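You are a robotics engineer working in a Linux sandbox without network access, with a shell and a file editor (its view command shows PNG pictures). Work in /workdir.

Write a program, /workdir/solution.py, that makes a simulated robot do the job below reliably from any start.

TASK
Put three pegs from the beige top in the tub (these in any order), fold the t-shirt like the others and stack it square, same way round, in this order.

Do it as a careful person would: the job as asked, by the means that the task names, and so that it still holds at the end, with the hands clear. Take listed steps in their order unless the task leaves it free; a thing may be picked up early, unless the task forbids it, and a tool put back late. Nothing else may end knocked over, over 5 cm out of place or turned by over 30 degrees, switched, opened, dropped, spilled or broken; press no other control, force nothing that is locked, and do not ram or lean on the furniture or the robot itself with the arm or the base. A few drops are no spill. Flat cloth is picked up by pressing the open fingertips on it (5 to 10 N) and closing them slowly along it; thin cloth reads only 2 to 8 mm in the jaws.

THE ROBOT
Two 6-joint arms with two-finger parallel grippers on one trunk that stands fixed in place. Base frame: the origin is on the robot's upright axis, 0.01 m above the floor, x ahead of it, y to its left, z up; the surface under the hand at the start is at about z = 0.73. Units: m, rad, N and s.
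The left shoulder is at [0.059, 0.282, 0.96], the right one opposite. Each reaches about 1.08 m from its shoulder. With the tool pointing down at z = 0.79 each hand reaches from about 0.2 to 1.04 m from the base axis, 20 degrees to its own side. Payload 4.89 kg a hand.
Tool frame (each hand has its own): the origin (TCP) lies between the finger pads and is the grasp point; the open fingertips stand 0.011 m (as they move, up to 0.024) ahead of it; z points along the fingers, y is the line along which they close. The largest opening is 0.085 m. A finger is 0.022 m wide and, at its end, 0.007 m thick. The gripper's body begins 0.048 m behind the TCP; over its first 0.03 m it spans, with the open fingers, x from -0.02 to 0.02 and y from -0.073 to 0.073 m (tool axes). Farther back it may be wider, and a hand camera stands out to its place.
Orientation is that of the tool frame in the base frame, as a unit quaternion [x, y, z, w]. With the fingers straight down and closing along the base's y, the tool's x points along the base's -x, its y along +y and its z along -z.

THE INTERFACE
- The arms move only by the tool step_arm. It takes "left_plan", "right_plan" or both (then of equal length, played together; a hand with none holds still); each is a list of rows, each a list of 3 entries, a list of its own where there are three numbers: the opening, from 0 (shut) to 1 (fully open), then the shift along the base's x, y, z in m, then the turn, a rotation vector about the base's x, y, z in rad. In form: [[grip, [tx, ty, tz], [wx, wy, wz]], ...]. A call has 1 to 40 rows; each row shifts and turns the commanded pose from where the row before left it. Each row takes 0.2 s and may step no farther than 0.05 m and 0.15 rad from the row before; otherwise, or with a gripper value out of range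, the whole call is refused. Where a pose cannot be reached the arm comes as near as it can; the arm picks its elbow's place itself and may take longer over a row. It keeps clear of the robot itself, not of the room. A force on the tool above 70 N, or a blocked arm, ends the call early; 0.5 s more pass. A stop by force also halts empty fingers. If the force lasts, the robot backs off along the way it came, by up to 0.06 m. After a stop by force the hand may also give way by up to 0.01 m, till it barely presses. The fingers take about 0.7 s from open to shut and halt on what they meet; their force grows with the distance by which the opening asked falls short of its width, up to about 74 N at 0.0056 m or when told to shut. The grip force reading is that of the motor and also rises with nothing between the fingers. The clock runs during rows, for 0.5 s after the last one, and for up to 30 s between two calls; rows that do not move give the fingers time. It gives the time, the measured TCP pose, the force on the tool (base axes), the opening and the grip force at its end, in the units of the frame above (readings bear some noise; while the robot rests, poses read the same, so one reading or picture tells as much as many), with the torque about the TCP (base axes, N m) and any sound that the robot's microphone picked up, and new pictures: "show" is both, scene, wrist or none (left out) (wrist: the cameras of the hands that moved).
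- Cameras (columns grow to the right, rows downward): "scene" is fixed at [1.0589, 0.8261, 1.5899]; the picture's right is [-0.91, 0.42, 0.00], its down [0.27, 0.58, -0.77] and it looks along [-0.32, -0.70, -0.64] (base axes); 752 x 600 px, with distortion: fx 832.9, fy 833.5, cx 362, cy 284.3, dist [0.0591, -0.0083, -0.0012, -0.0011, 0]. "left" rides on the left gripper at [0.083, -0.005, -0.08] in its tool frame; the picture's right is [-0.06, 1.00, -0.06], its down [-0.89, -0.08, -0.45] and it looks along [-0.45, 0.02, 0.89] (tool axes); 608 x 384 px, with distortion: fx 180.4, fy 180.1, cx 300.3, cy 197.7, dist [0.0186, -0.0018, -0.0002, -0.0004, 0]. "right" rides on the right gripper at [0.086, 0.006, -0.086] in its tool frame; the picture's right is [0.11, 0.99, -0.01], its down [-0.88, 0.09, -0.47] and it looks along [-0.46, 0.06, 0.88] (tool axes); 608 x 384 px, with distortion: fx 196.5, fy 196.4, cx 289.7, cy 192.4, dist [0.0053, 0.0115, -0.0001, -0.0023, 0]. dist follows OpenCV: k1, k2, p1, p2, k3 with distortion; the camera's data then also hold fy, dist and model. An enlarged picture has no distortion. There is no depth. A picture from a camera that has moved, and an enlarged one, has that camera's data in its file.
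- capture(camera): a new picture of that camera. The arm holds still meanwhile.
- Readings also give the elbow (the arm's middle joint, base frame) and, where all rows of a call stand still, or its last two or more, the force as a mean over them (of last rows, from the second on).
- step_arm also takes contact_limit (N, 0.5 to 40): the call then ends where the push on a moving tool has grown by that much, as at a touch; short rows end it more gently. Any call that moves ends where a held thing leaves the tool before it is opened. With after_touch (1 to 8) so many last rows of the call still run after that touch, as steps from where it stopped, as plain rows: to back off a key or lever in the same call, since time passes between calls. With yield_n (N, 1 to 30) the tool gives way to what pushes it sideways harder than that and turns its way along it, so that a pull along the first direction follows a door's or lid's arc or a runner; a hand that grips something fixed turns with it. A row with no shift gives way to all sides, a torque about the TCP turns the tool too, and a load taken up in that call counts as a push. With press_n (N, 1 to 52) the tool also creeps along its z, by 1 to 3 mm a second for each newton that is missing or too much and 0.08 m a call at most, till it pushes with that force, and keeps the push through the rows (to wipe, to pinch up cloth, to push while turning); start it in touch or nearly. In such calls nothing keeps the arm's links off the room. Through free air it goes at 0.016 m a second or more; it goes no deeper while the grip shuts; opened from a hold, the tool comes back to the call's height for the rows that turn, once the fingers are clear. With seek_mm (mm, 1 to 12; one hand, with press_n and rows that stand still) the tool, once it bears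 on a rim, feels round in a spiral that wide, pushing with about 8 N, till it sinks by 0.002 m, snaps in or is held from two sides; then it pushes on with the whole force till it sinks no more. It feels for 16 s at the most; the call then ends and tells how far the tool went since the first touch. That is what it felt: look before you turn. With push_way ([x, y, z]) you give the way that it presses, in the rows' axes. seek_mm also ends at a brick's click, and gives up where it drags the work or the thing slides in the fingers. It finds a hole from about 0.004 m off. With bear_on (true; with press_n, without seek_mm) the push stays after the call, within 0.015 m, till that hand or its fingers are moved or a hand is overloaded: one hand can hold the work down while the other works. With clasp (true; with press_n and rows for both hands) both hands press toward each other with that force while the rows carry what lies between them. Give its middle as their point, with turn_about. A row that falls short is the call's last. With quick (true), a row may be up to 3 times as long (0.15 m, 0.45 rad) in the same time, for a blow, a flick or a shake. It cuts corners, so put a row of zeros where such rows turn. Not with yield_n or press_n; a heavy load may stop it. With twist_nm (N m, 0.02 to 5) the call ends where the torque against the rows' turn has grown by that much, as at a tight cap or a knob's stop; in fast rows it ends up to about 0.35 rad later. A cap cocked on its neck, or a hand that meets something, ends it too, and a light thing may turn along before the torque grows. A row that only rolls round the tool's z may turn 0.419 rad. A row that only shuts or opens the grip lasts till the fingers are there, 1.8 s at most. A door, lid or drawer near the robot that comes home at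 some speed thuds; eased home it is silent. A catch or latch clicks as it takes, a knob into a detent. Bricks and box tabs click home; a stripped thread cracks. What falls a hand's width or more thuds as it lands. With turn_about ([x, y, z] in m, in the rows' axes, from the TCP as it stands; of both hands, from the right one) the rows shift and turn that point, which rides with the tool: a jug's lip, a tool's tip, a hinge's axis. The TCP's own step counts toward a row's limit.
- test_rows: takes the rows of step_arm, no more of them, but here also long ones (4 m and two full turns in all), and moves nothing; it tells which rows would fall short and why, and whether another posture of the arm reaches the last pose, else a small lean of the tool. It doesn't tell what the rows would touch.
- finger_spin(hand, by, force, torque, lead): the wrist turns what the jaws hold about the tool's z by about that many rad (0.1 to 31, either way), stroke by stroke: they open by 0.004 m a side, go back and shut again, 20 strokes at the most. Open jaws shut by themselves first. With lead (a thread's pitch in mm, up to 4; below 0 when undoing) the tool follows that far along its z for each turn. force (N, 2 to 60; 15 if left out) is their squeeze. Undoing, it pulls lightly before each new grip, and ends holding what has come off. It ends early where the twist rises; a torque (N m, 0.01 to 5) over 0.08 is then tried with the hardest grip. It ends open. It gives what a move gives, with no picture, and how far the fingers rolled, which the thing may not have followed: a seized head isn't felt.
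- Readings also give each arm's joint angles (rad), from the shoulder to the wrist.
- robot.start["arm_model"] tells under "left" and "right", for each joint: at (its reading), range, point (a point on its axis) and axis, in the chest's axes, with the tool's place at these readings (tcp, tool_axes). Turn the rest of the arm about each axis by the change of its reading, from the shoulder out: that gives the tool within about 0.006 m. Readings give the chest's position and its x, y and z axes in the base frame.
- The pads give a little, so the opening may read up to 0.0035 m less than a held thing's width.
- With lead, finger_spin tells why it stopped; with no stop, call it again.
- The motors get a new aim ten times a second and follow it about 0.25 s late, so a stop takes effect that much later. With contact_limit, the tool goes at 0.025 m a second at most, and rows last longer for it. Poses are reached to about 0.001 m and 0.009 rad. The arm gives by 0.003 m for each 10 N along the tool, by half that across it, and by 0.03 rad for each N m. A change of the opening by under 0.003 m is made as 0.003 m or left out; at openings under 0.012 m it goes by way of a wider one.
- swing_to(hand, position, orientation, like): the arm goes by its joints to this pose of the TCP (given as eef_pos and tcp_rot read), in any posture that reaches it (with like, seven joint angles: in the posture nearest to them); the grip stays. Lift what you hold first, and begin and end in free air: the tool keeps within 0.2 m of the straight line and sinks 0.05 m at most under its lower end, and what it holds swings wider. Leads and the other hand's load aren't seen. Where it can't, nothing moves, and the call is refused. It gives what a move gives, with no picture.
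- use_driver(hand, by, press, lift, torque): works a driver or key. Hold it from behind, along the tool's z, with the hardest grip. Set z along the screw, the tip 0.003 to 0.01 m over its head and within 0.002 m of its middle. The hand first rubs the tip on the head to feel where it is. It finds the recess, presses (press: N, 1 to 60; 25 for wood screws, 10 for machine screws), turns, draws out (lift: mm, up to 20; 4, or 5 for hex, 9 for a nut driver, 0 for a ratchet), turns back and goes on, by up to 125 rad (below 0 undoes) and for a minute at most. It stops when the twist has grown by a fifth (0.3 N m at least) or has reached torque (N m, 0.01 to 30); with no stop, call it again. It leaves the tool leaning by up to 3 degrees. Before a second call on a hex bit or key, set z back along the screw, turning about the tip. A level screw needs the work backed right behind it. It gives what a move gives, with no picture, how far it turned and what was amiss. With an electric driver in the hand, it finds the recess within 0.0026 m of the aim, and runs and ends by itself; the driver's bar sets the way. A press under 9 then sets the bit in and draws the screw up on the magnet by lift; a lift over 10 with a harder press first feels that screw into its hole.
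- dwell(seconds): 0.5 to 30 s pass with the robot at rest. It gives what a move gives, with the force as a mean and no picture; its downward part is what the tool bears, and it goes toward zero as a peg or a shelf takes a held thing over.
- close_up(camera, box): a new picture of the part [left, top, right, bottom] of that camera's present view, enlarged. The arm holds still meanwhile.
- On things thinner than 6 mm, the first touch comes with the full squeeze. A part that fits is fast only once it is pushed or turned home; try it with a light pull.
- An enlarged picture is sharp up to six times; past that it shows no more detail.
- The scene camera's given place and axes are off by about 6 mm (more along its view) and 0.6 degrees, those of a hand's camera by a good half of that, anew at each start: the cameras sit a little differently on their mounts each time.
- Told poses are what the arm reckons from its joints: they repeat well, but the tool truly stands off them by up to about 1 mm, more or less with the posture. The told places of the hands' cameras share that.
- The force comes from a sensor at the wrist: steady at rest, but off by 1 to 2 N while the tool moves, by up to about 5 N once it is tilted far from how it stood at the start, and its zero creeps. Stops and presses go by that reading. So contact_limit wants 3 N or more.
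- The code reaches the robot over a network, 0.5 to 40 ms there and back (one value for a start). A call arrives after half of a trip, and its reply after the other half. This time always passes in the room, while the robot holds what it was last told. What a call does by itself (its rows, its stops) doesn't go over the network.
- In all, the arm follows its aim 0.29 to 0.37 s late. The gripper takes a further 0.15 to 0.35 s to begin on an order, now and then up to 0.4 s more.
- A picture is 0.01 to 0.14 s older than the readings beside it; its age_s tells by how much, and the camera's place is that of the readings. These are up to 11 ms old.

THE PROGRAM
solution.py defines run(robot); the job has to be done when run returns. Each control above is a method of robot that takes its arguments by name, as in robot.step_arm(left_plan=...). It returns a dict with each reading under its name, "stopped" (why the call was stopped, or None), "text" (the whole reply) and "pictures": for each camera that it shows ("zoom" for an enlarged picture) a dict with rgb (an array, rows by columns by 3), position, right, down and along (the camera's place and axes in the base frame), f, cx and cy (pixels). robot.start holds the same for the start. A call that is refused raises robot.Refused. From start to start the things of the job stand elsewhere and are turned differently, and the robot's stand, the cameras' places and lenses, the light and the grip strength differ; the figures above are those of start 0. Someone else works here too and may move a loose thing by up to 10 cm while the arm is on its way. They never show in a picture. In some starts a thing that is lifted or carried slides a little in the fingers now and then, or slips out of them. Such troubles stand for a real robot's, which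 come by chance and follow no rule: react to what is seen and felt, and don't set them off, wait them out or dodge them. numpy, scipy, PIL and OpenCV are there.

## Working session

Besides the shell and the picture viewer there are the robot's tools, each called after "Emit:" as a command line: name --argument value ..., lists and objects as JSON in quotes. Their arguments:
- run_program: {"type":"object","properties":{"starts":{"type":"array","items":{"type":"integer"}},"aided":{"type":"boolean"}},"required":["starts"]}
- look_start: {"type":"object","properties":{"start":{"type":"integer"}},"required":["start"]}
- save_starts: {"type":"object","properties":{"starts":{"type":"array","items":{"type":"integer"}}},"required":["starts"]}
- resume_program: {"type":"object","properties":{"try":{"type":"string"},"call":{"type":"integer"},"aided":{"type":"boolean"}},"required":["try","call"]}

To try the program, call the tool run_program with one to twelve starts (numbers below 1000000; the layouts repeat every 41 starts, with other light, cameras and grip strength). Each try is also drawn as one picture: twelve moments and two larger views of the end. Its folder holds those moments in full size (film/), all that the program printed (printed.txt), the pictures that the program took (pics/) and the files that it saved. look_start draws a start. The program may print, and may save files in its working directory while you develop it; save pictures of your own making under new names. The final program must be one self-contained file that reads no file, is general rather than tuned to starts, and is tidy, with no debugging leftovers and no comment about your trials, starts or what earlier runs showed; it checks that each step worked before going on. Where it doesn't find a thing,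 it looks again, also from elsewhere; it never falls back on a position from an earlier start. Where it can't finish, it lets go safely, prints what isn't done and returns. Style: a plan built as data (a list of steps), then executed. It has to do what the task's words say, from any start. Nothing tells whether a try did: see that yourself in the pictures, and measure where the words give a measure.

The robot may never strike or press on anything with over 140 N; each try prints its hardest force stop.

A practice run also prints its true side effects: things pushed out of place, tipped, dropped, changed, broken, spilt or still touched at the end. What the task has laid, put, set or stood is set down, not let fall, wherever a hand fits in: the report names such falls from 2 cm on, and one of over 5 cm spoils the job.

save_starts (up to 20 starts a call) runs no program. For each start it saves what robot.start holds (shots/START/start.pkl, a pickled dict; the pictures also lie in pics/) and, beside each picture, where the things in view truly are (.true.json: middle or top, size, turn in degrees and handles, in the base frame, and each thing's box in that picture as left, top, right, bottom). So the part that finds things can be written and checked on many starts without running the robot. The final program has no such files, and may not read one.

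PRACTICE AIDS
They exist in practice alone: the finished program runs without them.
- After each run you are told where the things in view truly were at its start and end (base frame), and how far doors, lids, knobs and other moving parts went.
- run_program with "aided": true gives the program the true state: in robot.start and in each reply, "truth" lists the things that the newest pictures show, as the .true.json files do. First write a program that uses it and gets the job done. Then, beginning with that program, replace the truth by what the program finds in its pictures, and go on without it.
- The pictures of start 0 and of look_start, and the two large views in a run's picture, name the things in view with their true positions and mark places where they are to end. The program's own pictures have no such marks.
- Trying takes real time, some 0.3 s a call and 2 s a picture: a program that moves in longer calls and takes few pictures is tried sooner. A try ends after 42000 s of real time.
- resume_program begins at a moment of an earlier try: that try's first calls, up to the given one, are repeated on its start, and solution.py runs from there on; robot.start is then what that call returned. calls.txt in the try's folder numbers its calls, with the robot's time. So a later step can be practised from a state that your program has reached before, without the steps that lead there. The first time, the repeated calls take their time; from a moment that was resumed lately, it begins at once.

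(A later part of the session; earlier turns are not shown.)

View /workdir/pics/m0.png

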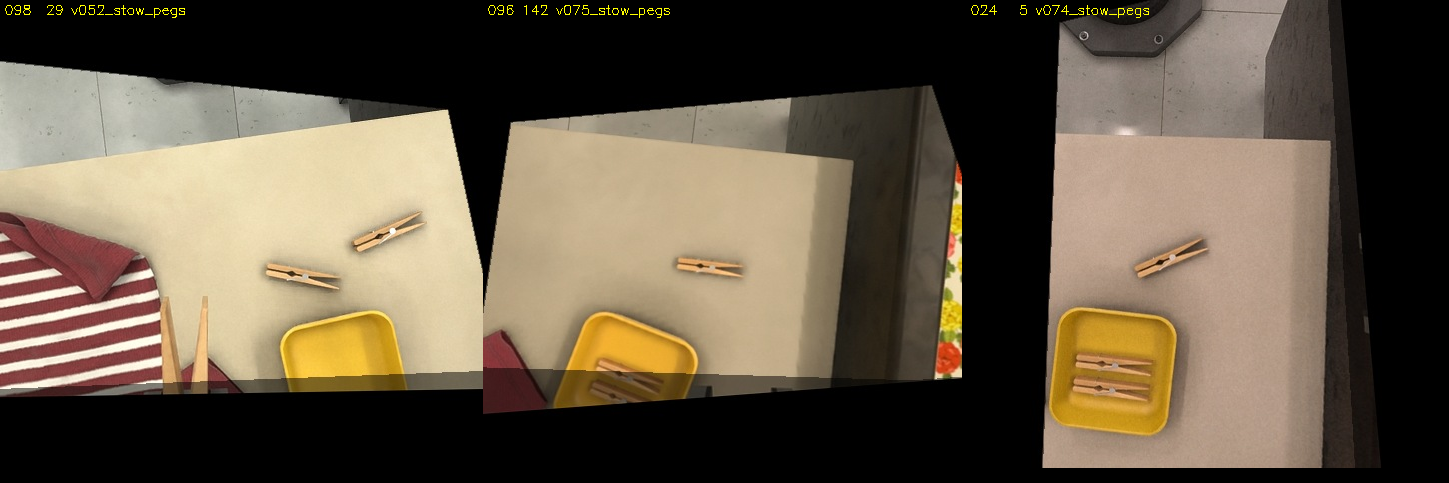

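```bash
cd /workdir; grep -E "^\[(4[3-9]|5[0-9])\]" runs/098_start29/log.txt | cut -c1-260; echo; cat runs/*/log.txt | grep -E "stow_pegs/(take_peg|lay_peg) " | grep -oE "g0\.0[01][0-9]* [0-9.]+" | python3 -c "
import sys,numpy as np
A=np.array([[float(l.split()[0][1:]),float(l.split()[1])] for l in sys.stdin]); A=A[A[:,0]<.018]
print(len(A)); print(np.percentile(A,[0,1,5,50,95,100],axis=0)); print(A[A[:,1]<12].tolist())"
```

```text
[43] stow_pegs/take_peg t=68.4 w=63 | l [0.6693, 0.2888, 0.8586] F[0.7, -0.3, -0.2] g0.0259 0.2 
[45] stow_pegs/take_peg/shut_on_peg t=69.7 w=64 | l [0.6698, 0.2843, 0.8094] F[0.4, 0.1, 0.2] g0.0259 0.1 
[46] stow_pegs/take_peg/shut_on_peg t=71.9 w=66 | l [0.6697, 0.2866, 0.7719] F[0.2, -0.1, 0.3] g0.0259 0.2 
[47] stow_pegs/take_peg/shut_on_peg t=74.0 w=67 | l [0.6697, 0.2866, 0.7719] F[0.2, 0.0, 0.2] g0.0124 42.1 
[48] stow_pegs/take_peg t=75.1 w=68 | l [0.6699, 0.2857, 0.8138] F[0.0, 0.3, -1.2] g0.0124 0.1 
[49] stow_pegs/find_tub/find/look t=77.6 w=71 | l [0.8327, 0.2031, 1.0194] F[0.6, -0.5, -0.9] g0.0124 42.1 
[51] stow_pegs/loose_peg/look t=81.2 w=74 | l [0.7723, 0.1593, 1.0305] F[1.3, 0.2, -0.7] g0.0124 42.7 
[53] stow_pegs/take_peg t=83.2 w=79 | l [0.8092, 0.1002, 0.8593] F[0.4, 0.5, 0.2] g0.0265 0.0 
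[55] stow_pegs/take_peg t=84.6 w=81 | l [0.7751, 0.1207, 0.8575] F[0.0, 0.3, -0.2] g0.0265 0.0 
[57] stow_pegs/take_peg/shut_on_peg t=85.9 w=82 | l [0.7746, 0.1202, 0.8095] F[0.3, -0.2, 0.4] g0.0265 0.1 
[58] stow_pegs/take_peg/shut_on_peg t=88.1 w=84 | l [0.7749, 0.1201, 0.7709] F[-0.6, 0.3, -0.2] g0.0265 0.1 
[59] stow_pegs/take_peg/shut_on_peg t=90.2 w=87 | l [0.7748, 0.12, 0.771] F[-0.3, 0.3, -0.4] g0.0104 40.1 

1708
[[5.9000e-03 0.0000e+00]
 [8.0000e-03 1.0000e-01]
 [1.1200e-02 1.5900e+01]
 [1.2100e-02 3.1250e+01]
 [1.3200e-02 5.4825e+01]
 [1.3700e-02 6.9100e+01]]
[[0.0073, 0.2], [0.0073, 0.1], [0.0069, 0.0], [0.0069, 0.0], [0.008, 0.1], [0.008, 0.1], [0.0081, 0.0], [0.0081, 0.1], [0.0075, 0.0], [0.0075, 0.1], [0.0127, 3.5], [0.0076, 0.1], [0.007, 0.1], [0.0068, 0.0], [0.0079, 0.0], [0.0068, 0.0], [0.0075, 0.1], [0.0061, 0.0], [0.008, 0.1], [0.0124, 0.1], [0.008, 0.1], [0.0076, 0.1], [0.0059, 0.0], [0.008, 0.2]]
```

```bash
cd /workdir && wc -l src/*.py && cat src/b_see.py
```

```text
  177 src/a_geom.py
  350 src/b_see.py
  174 src/c_arms.py
  700 src/d_job.py
 1401 total


# ---------------------------------------------------------------- seeing

# Half outline of the flat shirt: u runs from the collar's points to the hem.
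SHIRT_LENGTH = 0.358
HALF_BODY = 0.135
CUFF_TOP, CUFF_BOTTOM = np.array([0.095, 0.218]), np.array([0.168, 0.173])
HALF_OUTLINE = np.array([(0.013, 0.0), (0.011, 0.03), (0.0, 0.048), (0.012, 0.064), CUFF_TOP,
                         CUFF_BOTTOM, (0.153, HALF_BODY), (SHIRT_LENGTH, HALF_BODY)])
OUTLINE = np.vstack([HALF_OUTLINE, HALF_OUTLINE[:0:-1] * [1, -1]])


def camera_axes(picture):
    return np.array([picture["right"], picture["down"], picture["along"]])


def rays_to(picture, xy, z):
    points = np.concatenate([xy, np.full(xy.shape[:-1] + (1,), z)], -1)
    return (points - picture["position"]) @ camera_axes(picture).T


def land(picture, rays, z):
    ways, eye = rays @ camera_axes(picture), picture["position"]
    return eye[:2] + ways[:, :2] * (z - eye[2]) / ways[:, 2:]


def match_views(one, other):
    """Places of the same corners in two top views."""
    usable = one.on_table & other.on_table & ~(one.yellow | one.blue)
    usable = one.morph(usable, cv2.MORPH_ERODE, 0.04).astype(np.uint8)
    greys = [np.clip(170 * np.exp(view.light), 0, 255).astype(np.uint8) for view in (one, other)]
    greys = [np.where(one.on_table & other.on_table, grey, np.uint8(170)) for grey in greys]
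    seeds = cv2.goodFeaturesToTrack(greys[0], 80, 0.12, 8, mask=usable, blockSize=7)
    if seeds is None:
        return np.zeros((0, 2)), np.zeros((0, 2))
    moved, found, _ = cv2.calcOpticalFlowPyrLK(*greys, seeds, None, winSize=(21, 21), maxLevel=3)
    good = (found[:, 0] > 0) & (np.linalg.norm(moved - seeds, axis=-1)[:, 0] * one.cell < 0.02)
    return tuple(one.corner + one.cell * cells[good, 0, ::-1] for cells in (seeds, moved))


class Mount:
    """A hand camera as it sits on the tool."""

    def __init__(self, picture, tcp, rotation):
        back = rotation.inv()
        self.place = back.apply(picture["position"] - tcp)
        self.axes = back.apply([picture["right"], picture["down"], picture["along"]])
        self.lens = {key: picture[key] for key in ("f", "fy", "cx", "cy")}
        self.rows, self.columns = picture["rgb"].shape[:2]
        to_tips = np.array([0.014, 0, 0.026]) - self.place
        self.off_fingers = self.axes @ [to_tips[2], 0, -to_tips[0]]
        self.error = np.zeros(6)

    def corrected(self, picture, error=None):
        """The picture with the camera's shift and turn on its bracket taken out."""
        error = self.error if error is None else error
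        axes = camera_axes(picture)
        right, down, along = Rotation.from_rotvec(error[3:]).as_matrix() @ axes
        return dict(picture, position=picture["position"] + error[:3] @ axes,
                    right=right, down=down, along=along)

    def calibrate(self, pictures, centre, z, table):
        """Finds the error that makes several pictures of flat things agree."""
        for _ in range(2):
            shots = [self.corrected(picture) for picture in pictures]
            views = [TopView(shot, self, centre, z, 0.2, table=table) for shot in shots]
            matches = []
            for a, b in combinations(range(len(views)), 2):
                places = match_views(views[a], views[b])
                matches.append([(pictures[i], rays_to(shots[i], xy, z)) for i, xy in zip((a, b), places)])

            def misfit(error):
                gaps = [error / ([0.004] * 3 + [0.007] * 3)]
                for pair in matches:
                    one, other = (land(self.corrected(p, error), rays, z) for p, rays in pair)
                    gaps.append((one - other).ravel() / 0.001)
                return np.concatenate(gaps)

            self.error = optimize.least_squares(misfit, self.error, loss="soft_l1", x_scale=0.003).x
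        if length(self.error[:3]) > 0.025 or length(self.error[3:]) > 0.04:
            self.error = np.zeros(6)

    def shows(self, rays, margin):
        """Which rays (camera axes) are in the picture and clear of the fingers."""
        depth = np.maximum(rays[..., 2], 1e-6)
        column = self.lens["cx"] + self.lens["f"] * rays[..., 0] / depth
        row = self.lens["cy"] + self.lens["fy"] * rays[..., 1] / depth
        return ((column > margin) & (column < self.columns - margin) & (row > margin)
                & (row < self.rows - margin) & (rays @ self.off_fingers > 0))


class TopView:
    """A hand camera's picture laid out on a level plane, with its colours sorted."""

    def __init__(self, picture, mount, centre, z, half=0.35, cell=0.001, table=None):
        self.cell, self.z, self.eye = cell, z, picture["position"]
        self.corner = np.asarray(centre[:2]) - half
        count = int(2 * half / cell)
        self.xy = self.corner + cell * np.stack(np.indices((count, count)), -1)
        rays = rays_to(picture, self.xy, z)
        column, row = self._pixels(picture, rays)
        rows, columns = picture["rgb"].shape[:2]
        self.seen = (mount.shows(rays, -30) & (column > 1) & (column < columns - 2)
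                     & (row > 1) & (row < rows - 2))
        self.rgb = cv2.remap(picture["rgb"], column, row, cv2.INTER_CUBIC)
        self.log = np.log(cv2.GaussianBlur(self.rgb.astype(np.float32), (0, 0), 0.8) + 4)
        self.on_table = self.seen & (table.local(self.xy)[..., 0] > 0 if table
                                     else self.xy[..., 0] > 0.68)
        self._sort_colours()

    @staticmethod
    def _pixels(picture, rays):
        depth = np.maximum(rays[..., 2], 0.02)
        x, y = rays[..., 0] / depth, rays[..., 1] / depth
        k1, k2, p1, p2, k3 = picture.get("dist", np.zeros(5))
        r2 = x * x + y * y
        radial = 1 + r2 * (k1 + r2 * (k2 + r2 * k3))
        x, y = (x * radial + 2 * p1 * x * y + p2 * (r2 + 2 * x * x),
                y * radial + p1 * (r2 + 2 * y * y) + 2 * p2 * x * y)
        column = picture["cx"] + picture["f"] * x
        row = picture["cy"] + picture.get("fy", picture["f"]) * y
        return column.clip(-9, 9e3).astype(np.float32), row.clip(-9, 9e3).astype(np.float32)

    def _sort_colours(self):
        """Colours are taken relative to the table's, which cancels the camera's cast."""
        light = self.log[..., 1]
        warm, cool = self.log[..., 0] - light, self.log[..., 2] - light
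        plain = self.on_table & (np.abs(warm - 0.1) < 0.3) & (np.abs(cool + 0.2) < 0.35)
        plain = plain if plain.sum() > 50 else np.ones_like(plain)
        plain &= light > np.percentile(light[plain], 90) - 0.5
        self.warm, self.cool, self.light = (c - np.median(c[plain]) for c in (warm, cool, light))
        self.red = self.seen & (self.warm > 0.28) & (self.cool > -0.08)
        self.blue = self.seen & (self.cool - self.warm > 0.42) & (self.warm < -0.1) & (self.light > -1.5)
        self.yellow = self.seen & (self.cool < -0.5) & (self.light > -0.8)

    def disc(self, diameter):
        size = int(diameter / self.cell) | 1
        return cv2.getStructuringElement(cv2.MORPH_ELLIPSE, (size, size))

    def morph(self, mask, operation, diameter):
        return cv2.morphologyEx(mask.astype(np.uint8), operation, self.disc(diameter)) > 0

    def area(self, mask):
        return float(mask.sum()) * self.cell ** 2

    def largest(self, mask, least_area):
        labels, count = ndimage.label(mask)
        if count:
            blob = labels == 1 + np.argmax(np.bincount(labels.ravel())[1:])
            if self.area(blob) >= least_area:
                return ndimage.binary_fill_holes(blob)
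        return None

    def whole(self, blob):
        """Whether the picture shows the blob with table all round it."""
        if blob is None or blob[[0, -1]].any() or blob[:, [0, -1]].any():
            return False
        return not (self.morph(blob, cv2.MORPH_DILATE, 0.006) & ~self.seen).any()

    def outline(self, blob):
        contours, _ = cv2.findContours(blob.astype(np.uint8), cv2.RETR_EXTERNAL, cv2.CHAIN_APPROX_NONE)
        return self.corner + self.cell * max(contours, key=len)[:, 0, ::-1]

    def inside(self, polygon):
        mask = np.zeros(self.seen.shape, np.uint8)
        cells = np.round((polygon - self.corner) / self.cell).astype(np.int32)
        return cv2.fillPoly(mask, [cells[:, ::-1].copy()], 1) > 0

    def sample(self, image, points):
        cells = np.moveaxis((np.asarray(points) - self.corner) / self.cell, -1, 0)
        return ndimage.map_coordinates(image.astype(np.float32), cells, order=1)

    def peak(self, image):
        return self.xy[np.unravel_index(image.argmax(), image.shape)]

    def bare(self):
        bare = (np.abs(self.warm) < 0.12) & (np.abs(self.cool) < 0.12) & (self.light > -0.6)
        return self.morph(bare & self.on_table, cv2.MORPH_CLOSE, 0.003)

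    def shirt(self):
        """The shirt's red cloth together with the white stripes between."""
        red = self.morph(self.red, cv2.MORPH_OPEN, 0.004)
        return self.largest(self.morph(red, cv2.MORPH_CLOSE, 0.018), 0.008)

    def pile(self):
        return self.largest(self.morph(self.blue & self.on_table, cv2.MORPH_OPEN, 0.006), 0.008)

    def tub(self):
        """The hull of the yellow, since pegs may hide parts of it."""
        yellow = self.morph(self.yellow & self.on_table, cv2.MORPH_OPEN, 0.006)
        if self.area(yellow) < 0.002:
            return None
        yellow &= self.cool < 0.7 * np.median(self.cool[yellow])
        blob = self.largest(self.morph(yellow, cv2.MORPH_OPEN, 0.004), 0.002)
        return None if blob is None else self.hull(blob)

    def hull(self, blob):
        corners = cv2.convexHull(np.argwhere(blob).astype(np.int32))[:, 0]
        return self.inside(self.corner + self.cell * corners)


def fit_box(points, yaw):
    """The smallest rectangle round the points, its u axis the one nearest to yaw."""
    angle = cv2.minAreaRect((points * 1000).astype(np.float32))[2]
    axes = Frame((0, 0), nearest_turn(np.radians(angle), yaw, np.pi / 2))
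    return bounding_box(points, axes.yaw)


def bounding_box(points, yaw):
    axes = Frame((0, 0), yaw)
    low, high = axes.local(points).min(0), axes.local(points).max(0)
    return Box(Frame(axes.world((low + high) / 2), yaw), *(high - low))


def find_bars(view, wood, where):
    """Peg-shaped bars in a map of how wooden each cell looks (0 to 1), best first."""
    wood = np.where(where, wood, 0).astype(np.float32)
    reach = int(0.04 / view.cell)
    offsets = view.cell * (np.stack(np.indices((2 * reach + 1,) * 2), -1) - reach)
    yaws = np.radians(np.arange(0, 180, 10))
    scores = []
    for yaw in yaws:
        along, across = np.abs(np.moveaxis(Frame((0, 0), yaw).local(offsets), -1, 0))
        core = (along < 0.033) & (across < 0.0055)
        flanks = (along < 0.033) & (across > 0.008) & (across < 0.013)
        scores.append(cv2.filter2D(wood, -1, core / core.sum() - 0.5 * flanks / flanks.sum()))
    best, which = np.max(scores, 0), np.argmax(scores, 0)
    peaks = np.argwhere((best > 0.33) & (best == ndimage.maximum_filter(best, 9)))
    bars, wooden = [], view.xy[wood > 0.4]
    for cell in sorted(map(tuple, peaks), key=lambda cell: -best[cell]):
        frame = Frame(view.xy[cell], yaws[which[cell]])
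        for _ in range(3):
            body = (np.abs(frame.local(wooden)) < [0.048, 0.011]).all(-1)
            if body.sum() < 100:
                break
            points = wooden[body]
            frame = Frame(points.mean(0), bearing(np.linalg.eigh(np.cov(points.T))[1][:, 1]))
            ends = np.percentile(frame.local(points)[:, 0], [0.5, 99.5])
            frame = Frame(frame.at(ends.mean(), 0), frame.yaw)
        else:
            unbroken = np.diff(np.sort(frame.local(points)[:, 0])).max() < 0.008
            if unbroken and 0.05 < ends[1] - ends[0] < 0.09:
                bars.append(frame)
                wooden = wooden[~body]
    return bars


def find_table_edge(view, guess, depth, turns):
    """The plainest straight step of colour behind a frame whose u points onto the table."""
    along = np.arange(-0.25, 0.25, 0.005)
    back = np.arange(-depth, 0.0, 0.002)
    cloth = view.morph(view.red, cv2.MORPH_DILATE, 0.012)
    cloth |= view.morph(view.blue & view.on_table, cv2.MORPH_DILATE, 0.04)
    best = (0.0, None)
    for turn in turns:
        frame = guess.moved(0, 0, turn)
        points = frame.at(*np.meshgrid(back, along, indexing="ij"))
        usable = view.sample(view.seen & ~cloth, points) > 0.99
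        colour = np.stack([view.sample(c, points) for c in (view.light, 3 * view.warm, 3 * view.cool)], -1)
        step = np.linalg.norm(colour[4:] - colour[:-4], axis=-1)
        score = (np.minimum(step, 0.3) * (usable[4:] & usable[:-4])).mean(1)
        score = ndimage.gaussian_filter1d(score, 1.5)
        if score.max() > best[0]:
            best = (score.max(), frame.moved(back[2 + score.argmax()]))
    return best[1] if best[0] > 0.08 else None


def fit_shirt(view, blob, yaw):
    """Where the flat shirt's outline best agrees with the blob's; the sleeves count for little."""
    closed = np.vstack([OUTLINE, OUTLINE[:1]])
    marks = np.vstack([np.linspace(a, b, int(length(b - a) / 0.006) + 1, endpoint=False)
                       for a, b in zip(closed, closed[1:])])
    weight = np.where(marks[:, 0] > 0.17, 1.0, 0.15)
    distance = view.cell * (ndimage.distance_transform_edt(blob) - ndimage.distance_transform_edt(~blob))
    distance = distance.astype(np.float32)
    middle = np.array([0.18, 0.0])

    def misfit(state, scale):
        gaps = view.sample(distance, Frame(state, state[2]).world(marks - middle))
        return float(weight @ (gaps ** 2 / (gaps ** 2 + scale ** 2)))

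    fits = []
    for turn in (-0.4, -0.2, 0.0, 0.2, 0.4):
        state = np.append(view.xy[blob].mean(0), yaw + turn)
        for scale in (0.02, 0.005):
            simplex = state + np.vstack([np.zeros(3), np.diag([scale, scale, 5 * scale])])
            state = optimize.minimize(misfit, state, (scale,), "Nelder-Mead", options={
                "initial_simplex": simplex, "xatol": 3e-4, "fatol": 0.02}).x
        fits.append((misfit(state, 0.005), tuple(state)))
    state = min(fits)[1]
    return Frame(Frame(state, state[2]).world(-middle), state[2])


def find_pegs(view, tub):
    """The pegs that lie on the table outside the tub."""
    wood = np.clip((view.warm - view.cool - 0.1) / 0.22, 0, 1) * (view.cool < -0.02)
    solid = view.tub()
    if solid is not None:
        near_tub = view.morph(solid, cv2.MORPH_DILATE, 0.008)
    else:
        patches = view.morph(view.yellow, cv2.MORPH_OPEN, 0.02)
        near_tub = view.inside(tub.corners(0.002)) | view.morph(patches, cv2.MORPH_DILATE, 0.008)
    return find_bars(view, wood, view.on_table & ~near_tub)


def find_springs(view, tub):
    """The pegs in the tub, known by their steel springs, which are as pale as the table."""
    rgb = cv2.GaussianBlur(view.rgb.astype(np.float32), (0, 0), 1.5)
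    pale = rgb[..., 2] / (rgb[..., 1] + 1)
    floor = view.inside(tub.corners(-0.014))
    pale -= np.median(pale[view.inside(tub.corners(-0.003)) & ~floor])
    pale = floor * pale / np.median(pale[view.on_table & ~view.yellow])
    springs, least = [], max(0.6, 0.75 * pale.max())
    while pale.max() > least:
        springs.append(view.peak(pale))
        pale[view.inside(Frame(springs[-1], tub.frame.yaw).box(-0.009, 0.009, -0.04, 0.04))] = 0
    return np.reshape(springs, (-1, 2))


def spans(edge, stations):
    """Least and greatest v of an outline at each u."""
    slices = [edge[np.abs(edge[:, 0] - u) < np.abs(edge[:, 0] - u).min() + 0.004, 1] for u in stations]
    return np.array([(v.min(), v.max()) for v in slices])


def fit_folded(points, yaw):
    """The rectangle of a folded garment, laid midway between its long sides."""
    for _ in range(2):
        box = bounding_box(points, yaw)
        stations = box.length * np.linspace(-0.33, 0.33, 12)
        sides = spans(box.frame.local(points), stations)
        slope, offset = np.polyfit(stations, sides.mean(1), 1)
        yaw += slope
    return Box(box.frame.moved(0, offset, slope), box.length, np.ptp(sides, axis=1).mean())


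def fit_pile(view, blob):
    """The top shirt of the pile; u runs from its fold to its collar, known by the notch."""
    points = view.outline(blob)
    first = fit_box(points, 0.0).frame.yaw

    def notch(box):
        u, v = box.frame.local(points).T
        tips = [u[(side * v > 0.03) & (side * v < 0.06)].max() for side in (1, -1)]
        return np.mean(tips) - u[np.abs(v) < 0.02].max() + 0.2 * (box.length - box.width)

    rough = max((bounding_box(points, nearest_turn(first + k * np.pi / 2, 0, 2 * np.pi))
                 for k in range(4)), key=notch)
    return fit_folded(points, rough.frame.yaw)
```

```bash
cd /workdir && cat src/c_arms.py src/a_geom.py
```

```text
# ---------------------------------------------------------------- the arms

class Arms:
    """Moves the hands through poses and takes pictures with their cameras."""

    def __init__(self, robot):
        self.robot, self.reading = robot, robot.start
        self.asked_gap = {hand: min(self.gap(hand), OPEN) for hand in HANDS}
        self.mounts = {hand: Mount(self.raw_picture(hand), *self.tool(hand)) for hand in HANDS}
        self.fence = None       # the table's end by the wall; u points away from the wall

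    def tool(self, hand):
        return (np.array(self.reading[hand + "_eef_pos"]),
                Rotation.from_quat(self.reading[hand + "_tcp_rot"]))

    def pose(self, hand):
        return pose_of(*self.tool(hand))

    def gap(self, hand):
        return self.reading[hand + "_finger_gap"]

    def squeeze(self, hand):
        return self.reading[hand + "_grip_force"]

    def raw_picture(self, hand):
        return self.robot.capture(camera=hand)["pictures"][hand]

    def picture(self, hand, around=None, z=None):
        """What a hand's camera sees, enlarged round some points if they are given."""
        mount = self.mounts[hand]
        if around is None:
            return mount.corrected(self.raw_picture(hand))
        tcp, rotation = self.tool(hand)
        points = np.column_stack([around, np.full(len(around), z)])
        rays = (rotation.inv().apply(points - tcp) - mount.place) @ mount.axes.T
        pixels = mount.lens["f"] * rays[:, :2] / rays[:, 2:] + [mount.lens["cx"], mount.lens["cy"]]
        full = np.array([mount.columns, mount.rows])
        share = max(((np.ptp(pixels, axis=0) + 24) / full).max(), 0.25)
        if share > 0.85:
            return mount.corrected(self.raw_picture(hand))
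        low = np.clip((pixels.min(0) + pixels.max(0) - share * full) / 2, 0, (1 - share) * full)
        box = [int(edge) for edge in (*low, *(low + share * full))]
        return mount.corrected(self.robot.close_up(camera=hand, box=box)["pictures"]["zoom"])

    def _play(self, rows, **options):
        """Plays rows; tells whether a touch that was asked for ended them."""
        self.reading = self.robot.step_arm(**{hand + "_plan": rows[hand] for hand in rows}, **options)
        reason = self.reading["stopped"] or ""
        touched = "as was asked" in reason
        if reason and not touched and "left the tool" not in reason:
            raise Trouble("an arm met something in its way")
        return touched

    def _row(self, hand, shift=(0, 0, 0), turn=(0, 0, 0)):
        return [float(np.clip(self.asked_gap[hand] / OPEN, 0, 1)),
                [float(x) for x in shift], [float(x) for x in turn]]

    def _rows(self, hand, track):
        return [self._row(hand, tcp_of(b) - tcp_of(a), (attitude(b) * attitude(a).inv()).as_rotvec())
                for a, b in zip(track, track[1:])]

    def clear_of_wall(self, hand, tip, fingers):
        pan, out, _ = arm_shape(hand, tip, fingers)
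        outermost = shoulder(hand)[:2] + (np.maximum(out, UPPER_ARM) * heading(pan)).T
        return self.fence is None or self.fence.local(outermost)[..., 0] > WALL_MARGIN

    def can_follow(self, hand, poses):
        if not all(self.clear_of_wall(hand, pose[:3], fingers_of(pose)) for pose in poses):
            return False
        rows = self._rows(hand, [*np.linspace(self.pose(hand), poses[0], 6), *poses[1:]])
        return "fall short" not in self.robot.test_rows(**{hand + "_plan": rows})["text"]

    def follow(self, paths, speed=0.22, gap=None, **options):
        """Takes the hands in step through their poses; tells whether a touch ended the move."""
        hands, goals = list(paths), np.array(list(zip(*paths.values())))
        if gap is not None:
            self.asked_gap.update({hand: gap for hand in hands})
        while len(goals):
            track, legs = [np.array([self.pose(hand) for hand in hands])], [0]
            for leg, goal in enumerate(goals):
                shift = max(length(way[:3]) for way in goal - track[-1])
                turn = max(abs(way[3]) + length(way[4:]) for way in goal - track[-1])
                count = 1 + int(max(shift / (speed * ROW_TIME), turn / ROW_TURN))
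                track.extend(np.linspace(track[-1], goal, count + 1)[1:])
                legs += [leg] * (count - 1) + [leg + 1]
            track = np.array(track[:MOST_ROWS + 1])
            rows = {hand: self._rows(hand, track[:, i]) for i, hand in enumerate(hands)}
            if self._play(rows, **options):
                return True
            off = np.linalg.norm(track[..., :3] - [self.pose(hand)[:3] for hand in hands], axis=-1).max(1)
            if self.reading["stopped"]:     # what was held is gone: the move goes on
                goals = goals[legs[off.argmin()]:]
            elif off[-1] > 0.012:           # a pose is out of reach: on to the next one
                goals = goals[legs[max(off.argmin() - 1, 0)] + 1:]
            else:
                goals = goals[legs[len(track) - 1]:]
        return False

    def move(self, hand, *poses, **options):
        return self.follow({hand: poses}, **options)

    def set_jaws(self, hands, gap):
        self.asked_gap.update({hand: gap for hand in hands})
        self._play({hand: [self._row(hand)] for hand in hands})

    def open_while_moving(self, hand, pose, gap):
        """Opens the jaws in step with a short move, so that one finger can stay where it is."""
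        rows = [self._row(hand), *self._rows(hand, np.linspace(self.pose(hand), pose, 7))]
        for index, row in enumerate(rows):
            row[0] = min((index + 2) / len(rows), 1.0) * gap / OPEN
        self.asked_gap[hand] = gap
        self._play({hand: rows})

    def press_and_shut(self, hands, force, toward):
        """Presses the open fingertips down; the finger on one side stays put and the other comes to it."""
        rows = {}
        for hand in hands:
            rows[hand] = [self._row(hand)] * 5
            opening = self.asked_gap[hand]
            gaps, step = np.linspace(opening, 0, int(opening / 0.006) + 2, retstep=True)
            for gap in gaps[1:]:
                self.asked_gap[hand] = gap
                rows[hand].append(self._row(hand, (*(-step / 2 * toward), 0)))
            rows[hand] += [self._row(hand)] * 5
        self._play(rows, press_n=force, push_way=[0, 0, -1])

    def travel(self, hand, pose, clear_z, gap=None):
        """Takes one hand to a pose by a way no lower than clear_z, the other standing aside."""
        self.park(OTHER[hand], clear_z)
        self._hop(hand, pose, clear_z, gap)

    def park(self, hand, clear_z):
        rest = make_pose((0.5, {"left": 0.46, "right": -0.4}[hand]), 1.06, -SIDE[hand] * 0.8)
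        if length(self.pose(hand)[:3] - rest[:3]) > 0.02:
            self._hop(hand, rest, clear_z, None)

    def _hop(self, hand, pose, clear_z, gap):
        ends = (self.pose(hand), pose)
        raised = [leaned(hand, shifted(end, z=clear_z - end[2])) for end in ends if end[2] < clear_z - 0.005]
        self.move(hand, *raised, pose, gap=gap)

    def viewpoint(self, points, z, hands=HANDS, above=None, yaws=None, lowest=0.2):
        """The hand and pose from which all points show, as nearly from above as can be."""
        middle = np.mean(points, 0)
        above = middle if above is None else above
        rings = np.vstack([middle + share * (points - middle) for share in (1, 0.87, 0.74)])
        targets = np.column_stack([rings, np.full(len(rings), z)])
        best = (np.inf, None, None)
        for hand in hands:
            mount = self.mounts[hand]
            toward = Frame(above, bearing(above - shoulder(hand)[:2]))
            back, aside, height = (grid.ravel() for grid in np.meshgrid(
                np.arange(-0.03, 0.31, 0.03), [-0.05, 0, 0.05], np.arange(lowest, 0.58, 0.035)))
            eyes = np.column_stack([toward.at(-back, aside), z + height])
            price = 2 * np.hypot(back, aside) / height + height
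            now = self.pose(hand)
            for yaw, out, over in product(np.radians(np.arange(-120, 121, 30)) if yaws is None else yaws,
                                          (-0.15, 0, 0.15, 0.3, 0.45), (-0.17, 0, 0.17)):
                lean = out * toward.u + over * toward.v
                tool = attitude(make_pose((0, 0), 0, yaw, lean)).as_matrix()
                tips = eyes + tool @ ([0, 0, TIP] - mount.place)
                hidden = ~mount.shows((targets - eyes[:, None]) @ tool @ mount.axes.T, 10)
                cost = (price + 3 * hidden.sum(1) + 0.2 * np.linalg.norm(tips - now[:3], axis=1)
                        + 0.03 * abs(yaw - now[3]) + 0.1 * length(lean))
                cost[~((stretch(hand, tips, tool[:, 2]) < STRETCH - 0.01) & (tips[:, 2] > z + 0.085)
                       & self.clear_of_wall(hand, tips, tool[:, 2]))] = np.inf
                if cost.min() < best[0]:
                    tip = tips[cost.argmin()]
                    best = (cost.min(), hand, make_pose(tip, tip[2], yaw, lean))
        if best[1] is None:
            raise Trouble("no hand can get a view of the work")
        return best[1:]
"""Pegs into the tub, then the t-shirt folded like those on the pile and stacked on it.

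The shirt lies face up, so it is first turned over by drawing it across the table's near
edge.  Its sides are folded onto its back and its collar is folded over to the hem, which
brings the chest to the top.  That packet is slid to the table's edge, taken by its fold
and laid on the pile, collar on collar.

A pose is [x, y, z, yaw, lean_x, lean_y]: the place of the shut fingertips, the hand's turn
about the vertical, and the way (length: the angle) that the fingers point off straight down.
"""
from collections import namedtuple
from itertools import combinations, product

import cv2
import numpy as np
from scipy import ndimage, optimize
from scipy.spatial.transform import Rotation

HANDS = ("left", "right")
SIDE = {"left": 1, "right": -1}
OTHER = {"left": "right", "right": "left"}
OPEN = 0.085        # widest gap of the jaws
FINGER = 0.022      # width of a finger
TIP = 0.023         # nearly shut fingertips stand this far ahead of the TCP
ROW_TIME, ROW_TURN, MOST_ROWS = 0.2, 0.145, 40
UPPER_ARM = 0.425
WALL_MARGIN = 0.057  # least distance of the arm's joints from the table's end by the wall
STRETCH = 0.803     # most that is asked of upper arm and forearm together
EASY_STRETCH = STRETCH - 0.015
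DOWN = Rotation.from_quat([0, 1, 0, 0])


class Trouble(Exception):
    """A step cannot be finished."""


# ---------------------------------------------------------------- geometry

def heading(angle):
    return np.array([np.cos(angle), np.sin(angle)])


def bearing(vector):
    return float(np.arctan2(vector[1], vector[0]))


def length(vector):
    return float(np.linalg.norm(vector))


def nearest_turn(angle, to, period=np.pi):
    """The angle, shifted by whole periods to lie nearest to another."""
    return to + (angle - to + period / 2) % period - period / 2


class Frame:
    """Axes on the table: u ahead, v to the left of it."""

    def __init__(self, origin, yaw):
        self.origin, self.yaw = np.array(origin[:2], float), float(yaw)
        self.u, self.v = heading(yaw), heading(yaw + np.pi / 2)

    def at(self, u, v):
        return self.origin + np.multiply.outer(u, self.u) + np.multiply.outer(v, self.v)

    def world(self, points):
        points = np.asarray(points)
        return self.at(points[..., 0], points[..., 1])

    def local(self, points):
        return (np.asarray(points) - self.origin) @ np.array([self.u, self.v]).T

    def moved(self, u, v=0.0, turn=0.0):
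        return Frame(self.at(u, v), self.yaw + turn)

    def box(self, u0, u1, v0, v1):
        return self.world([(u0, v0), (u1, v0), (u1, v1), (u0, v1)])


class Box(namedtuple("Box", "frame length width")):
    """A rectangle about its frame's origin, its length along u."""

    def corners(self, margin=0.0):
        u, v = self.length / 2 + margin, self.width / 2 + margin
        return self.frame.box(-u, u, -v, v)

    def border(self):
        return np.linspace(self.corners(), np.roll(self.corners(), 1, 0), 12).reshape(-1, 2)

    def near_end(self):
        return self.frame.moved(-self.length / 2)


def make_pose(xy, z, yaw, lean=(0.0, 0.0)):
    return np.array([xy[0], xy[1], z, yaw, lean[0], lean[1]], float)


def shifted(pose, xy=(0.0, 0.0), z=0.0):
    return pose + [xy[0], xy[1], z, 0, 0, 0]


def attitude(pose):
    lean = Rotation.from_rotvec([pose[5], -pose[4], 0])
    return lean * Rotation.from_rotvec([0, 0, pose[3]]) * DOWN


def fingers_of(pose):
    return attitude(pose).apply([0, 0, 1])


def tcp_of(pose):
    return pose[:3] - TIP * fingers_of(pose)


def skimming(pose, gap, z):
    """The pose with the lowest corner of the fingertips at height z."""
    across, closing, _ = np.abs(attitude(pose).as_matrix()[2])
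    return shifted(pose, z=z - pose[2] + FINGER / 2 * across + (gap / 2 + 0.007) * closing)


def pose_of(tcp, rotation):
    fingers = rotation.apply([0, 0, 1])
    lean = heading(bearing(fingers)) * np.arctan2(length(fingers[:2]), -fingers[2])
    upright = Rotation.from_rotvec([-lean[1], lean[0], 0]) * rotation
    tip = tcp + TIP * fingers
    return make_pose(tip, tip[2], bearing(upright.apply([-1, 0, 0])), lean)


def shoulder(hand):
    return np.array([0.06, SIDE[hand] * 0.42, 0.96])


def arm_shape(hand, tip, fingers):
    """The arm's pan, and how far out and up its forearm ends, for one or many fingertip places."""
    wrist = tip - (0.242 + TIP) * fingers - shoulder(hand)
    radius = np.maximum(np.hypot(wrist[..., 0], wrist[..., 1]), 0.14)
    pan = np.arctan2(wrist[..., 1], wrist[..., 0]) + SIDE[hand] * np.arcsin(0.133 / radius)
    link = np.cross(fingers, np.stack([-np.sin(pan), np.cos(pan), 0 * pan], -1))
    joint = wrist - 0.1 * link / np.linalg.norm(link, axis=-1, keepdims=True)
    return pan, joint[..., 0] * np.cos(pan) + joint[..., 1] * np.sin(pan), joint[..., 2]


def stretch(hand, tip, fingers):
    return np.hypot(*arm_shape(hand, tip, fingers)[1:])


def pose_stretch(hand, pose):
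    return float(stretch(hand, pose[:3], fingers_of(pose)))


def reaches(hand, pose):
    return pose_stretch(hand, pose) <= STRETCH


def leaned(hand, pose, way=None, most=0.8, span=STRETCH):
    """The pose with the fingers leaning outward (or along way) as far as reach calls for."""
    outward = heading(bearing(pose[:3] - shoulder(hand)))
    step = 0.02 * (outward if way is None else way * np.sign(way @ outward))
    pose, limit = pose.copy(), max(most + 0.02, length(pose[4:]))
    for _ in range(120):
        spent = way is not None and length(pose[4:]) >= most and pose[4:] @ step >= 0
        if spent or pose_stretch(hand, pose) <= span:
            break
        lean = pose[4:] + step
        pose[4:] = lean * limit / max(length(lean), limit)
    return pose


def handiest(poses_for):
    """The hand that reaches the first of its poses and stretches and leans least, and those poses."""
    def strain(hand):
        poses = poses_for(hand)
        return (not reaches(hand, poses[0]),
                sum(pose_stretch(hand, pose) + 0.3 * length(pose[4:]) for pose in poses))

    hand = min(HANDS, key=strain)
    return hand, poses_for(hand)
```

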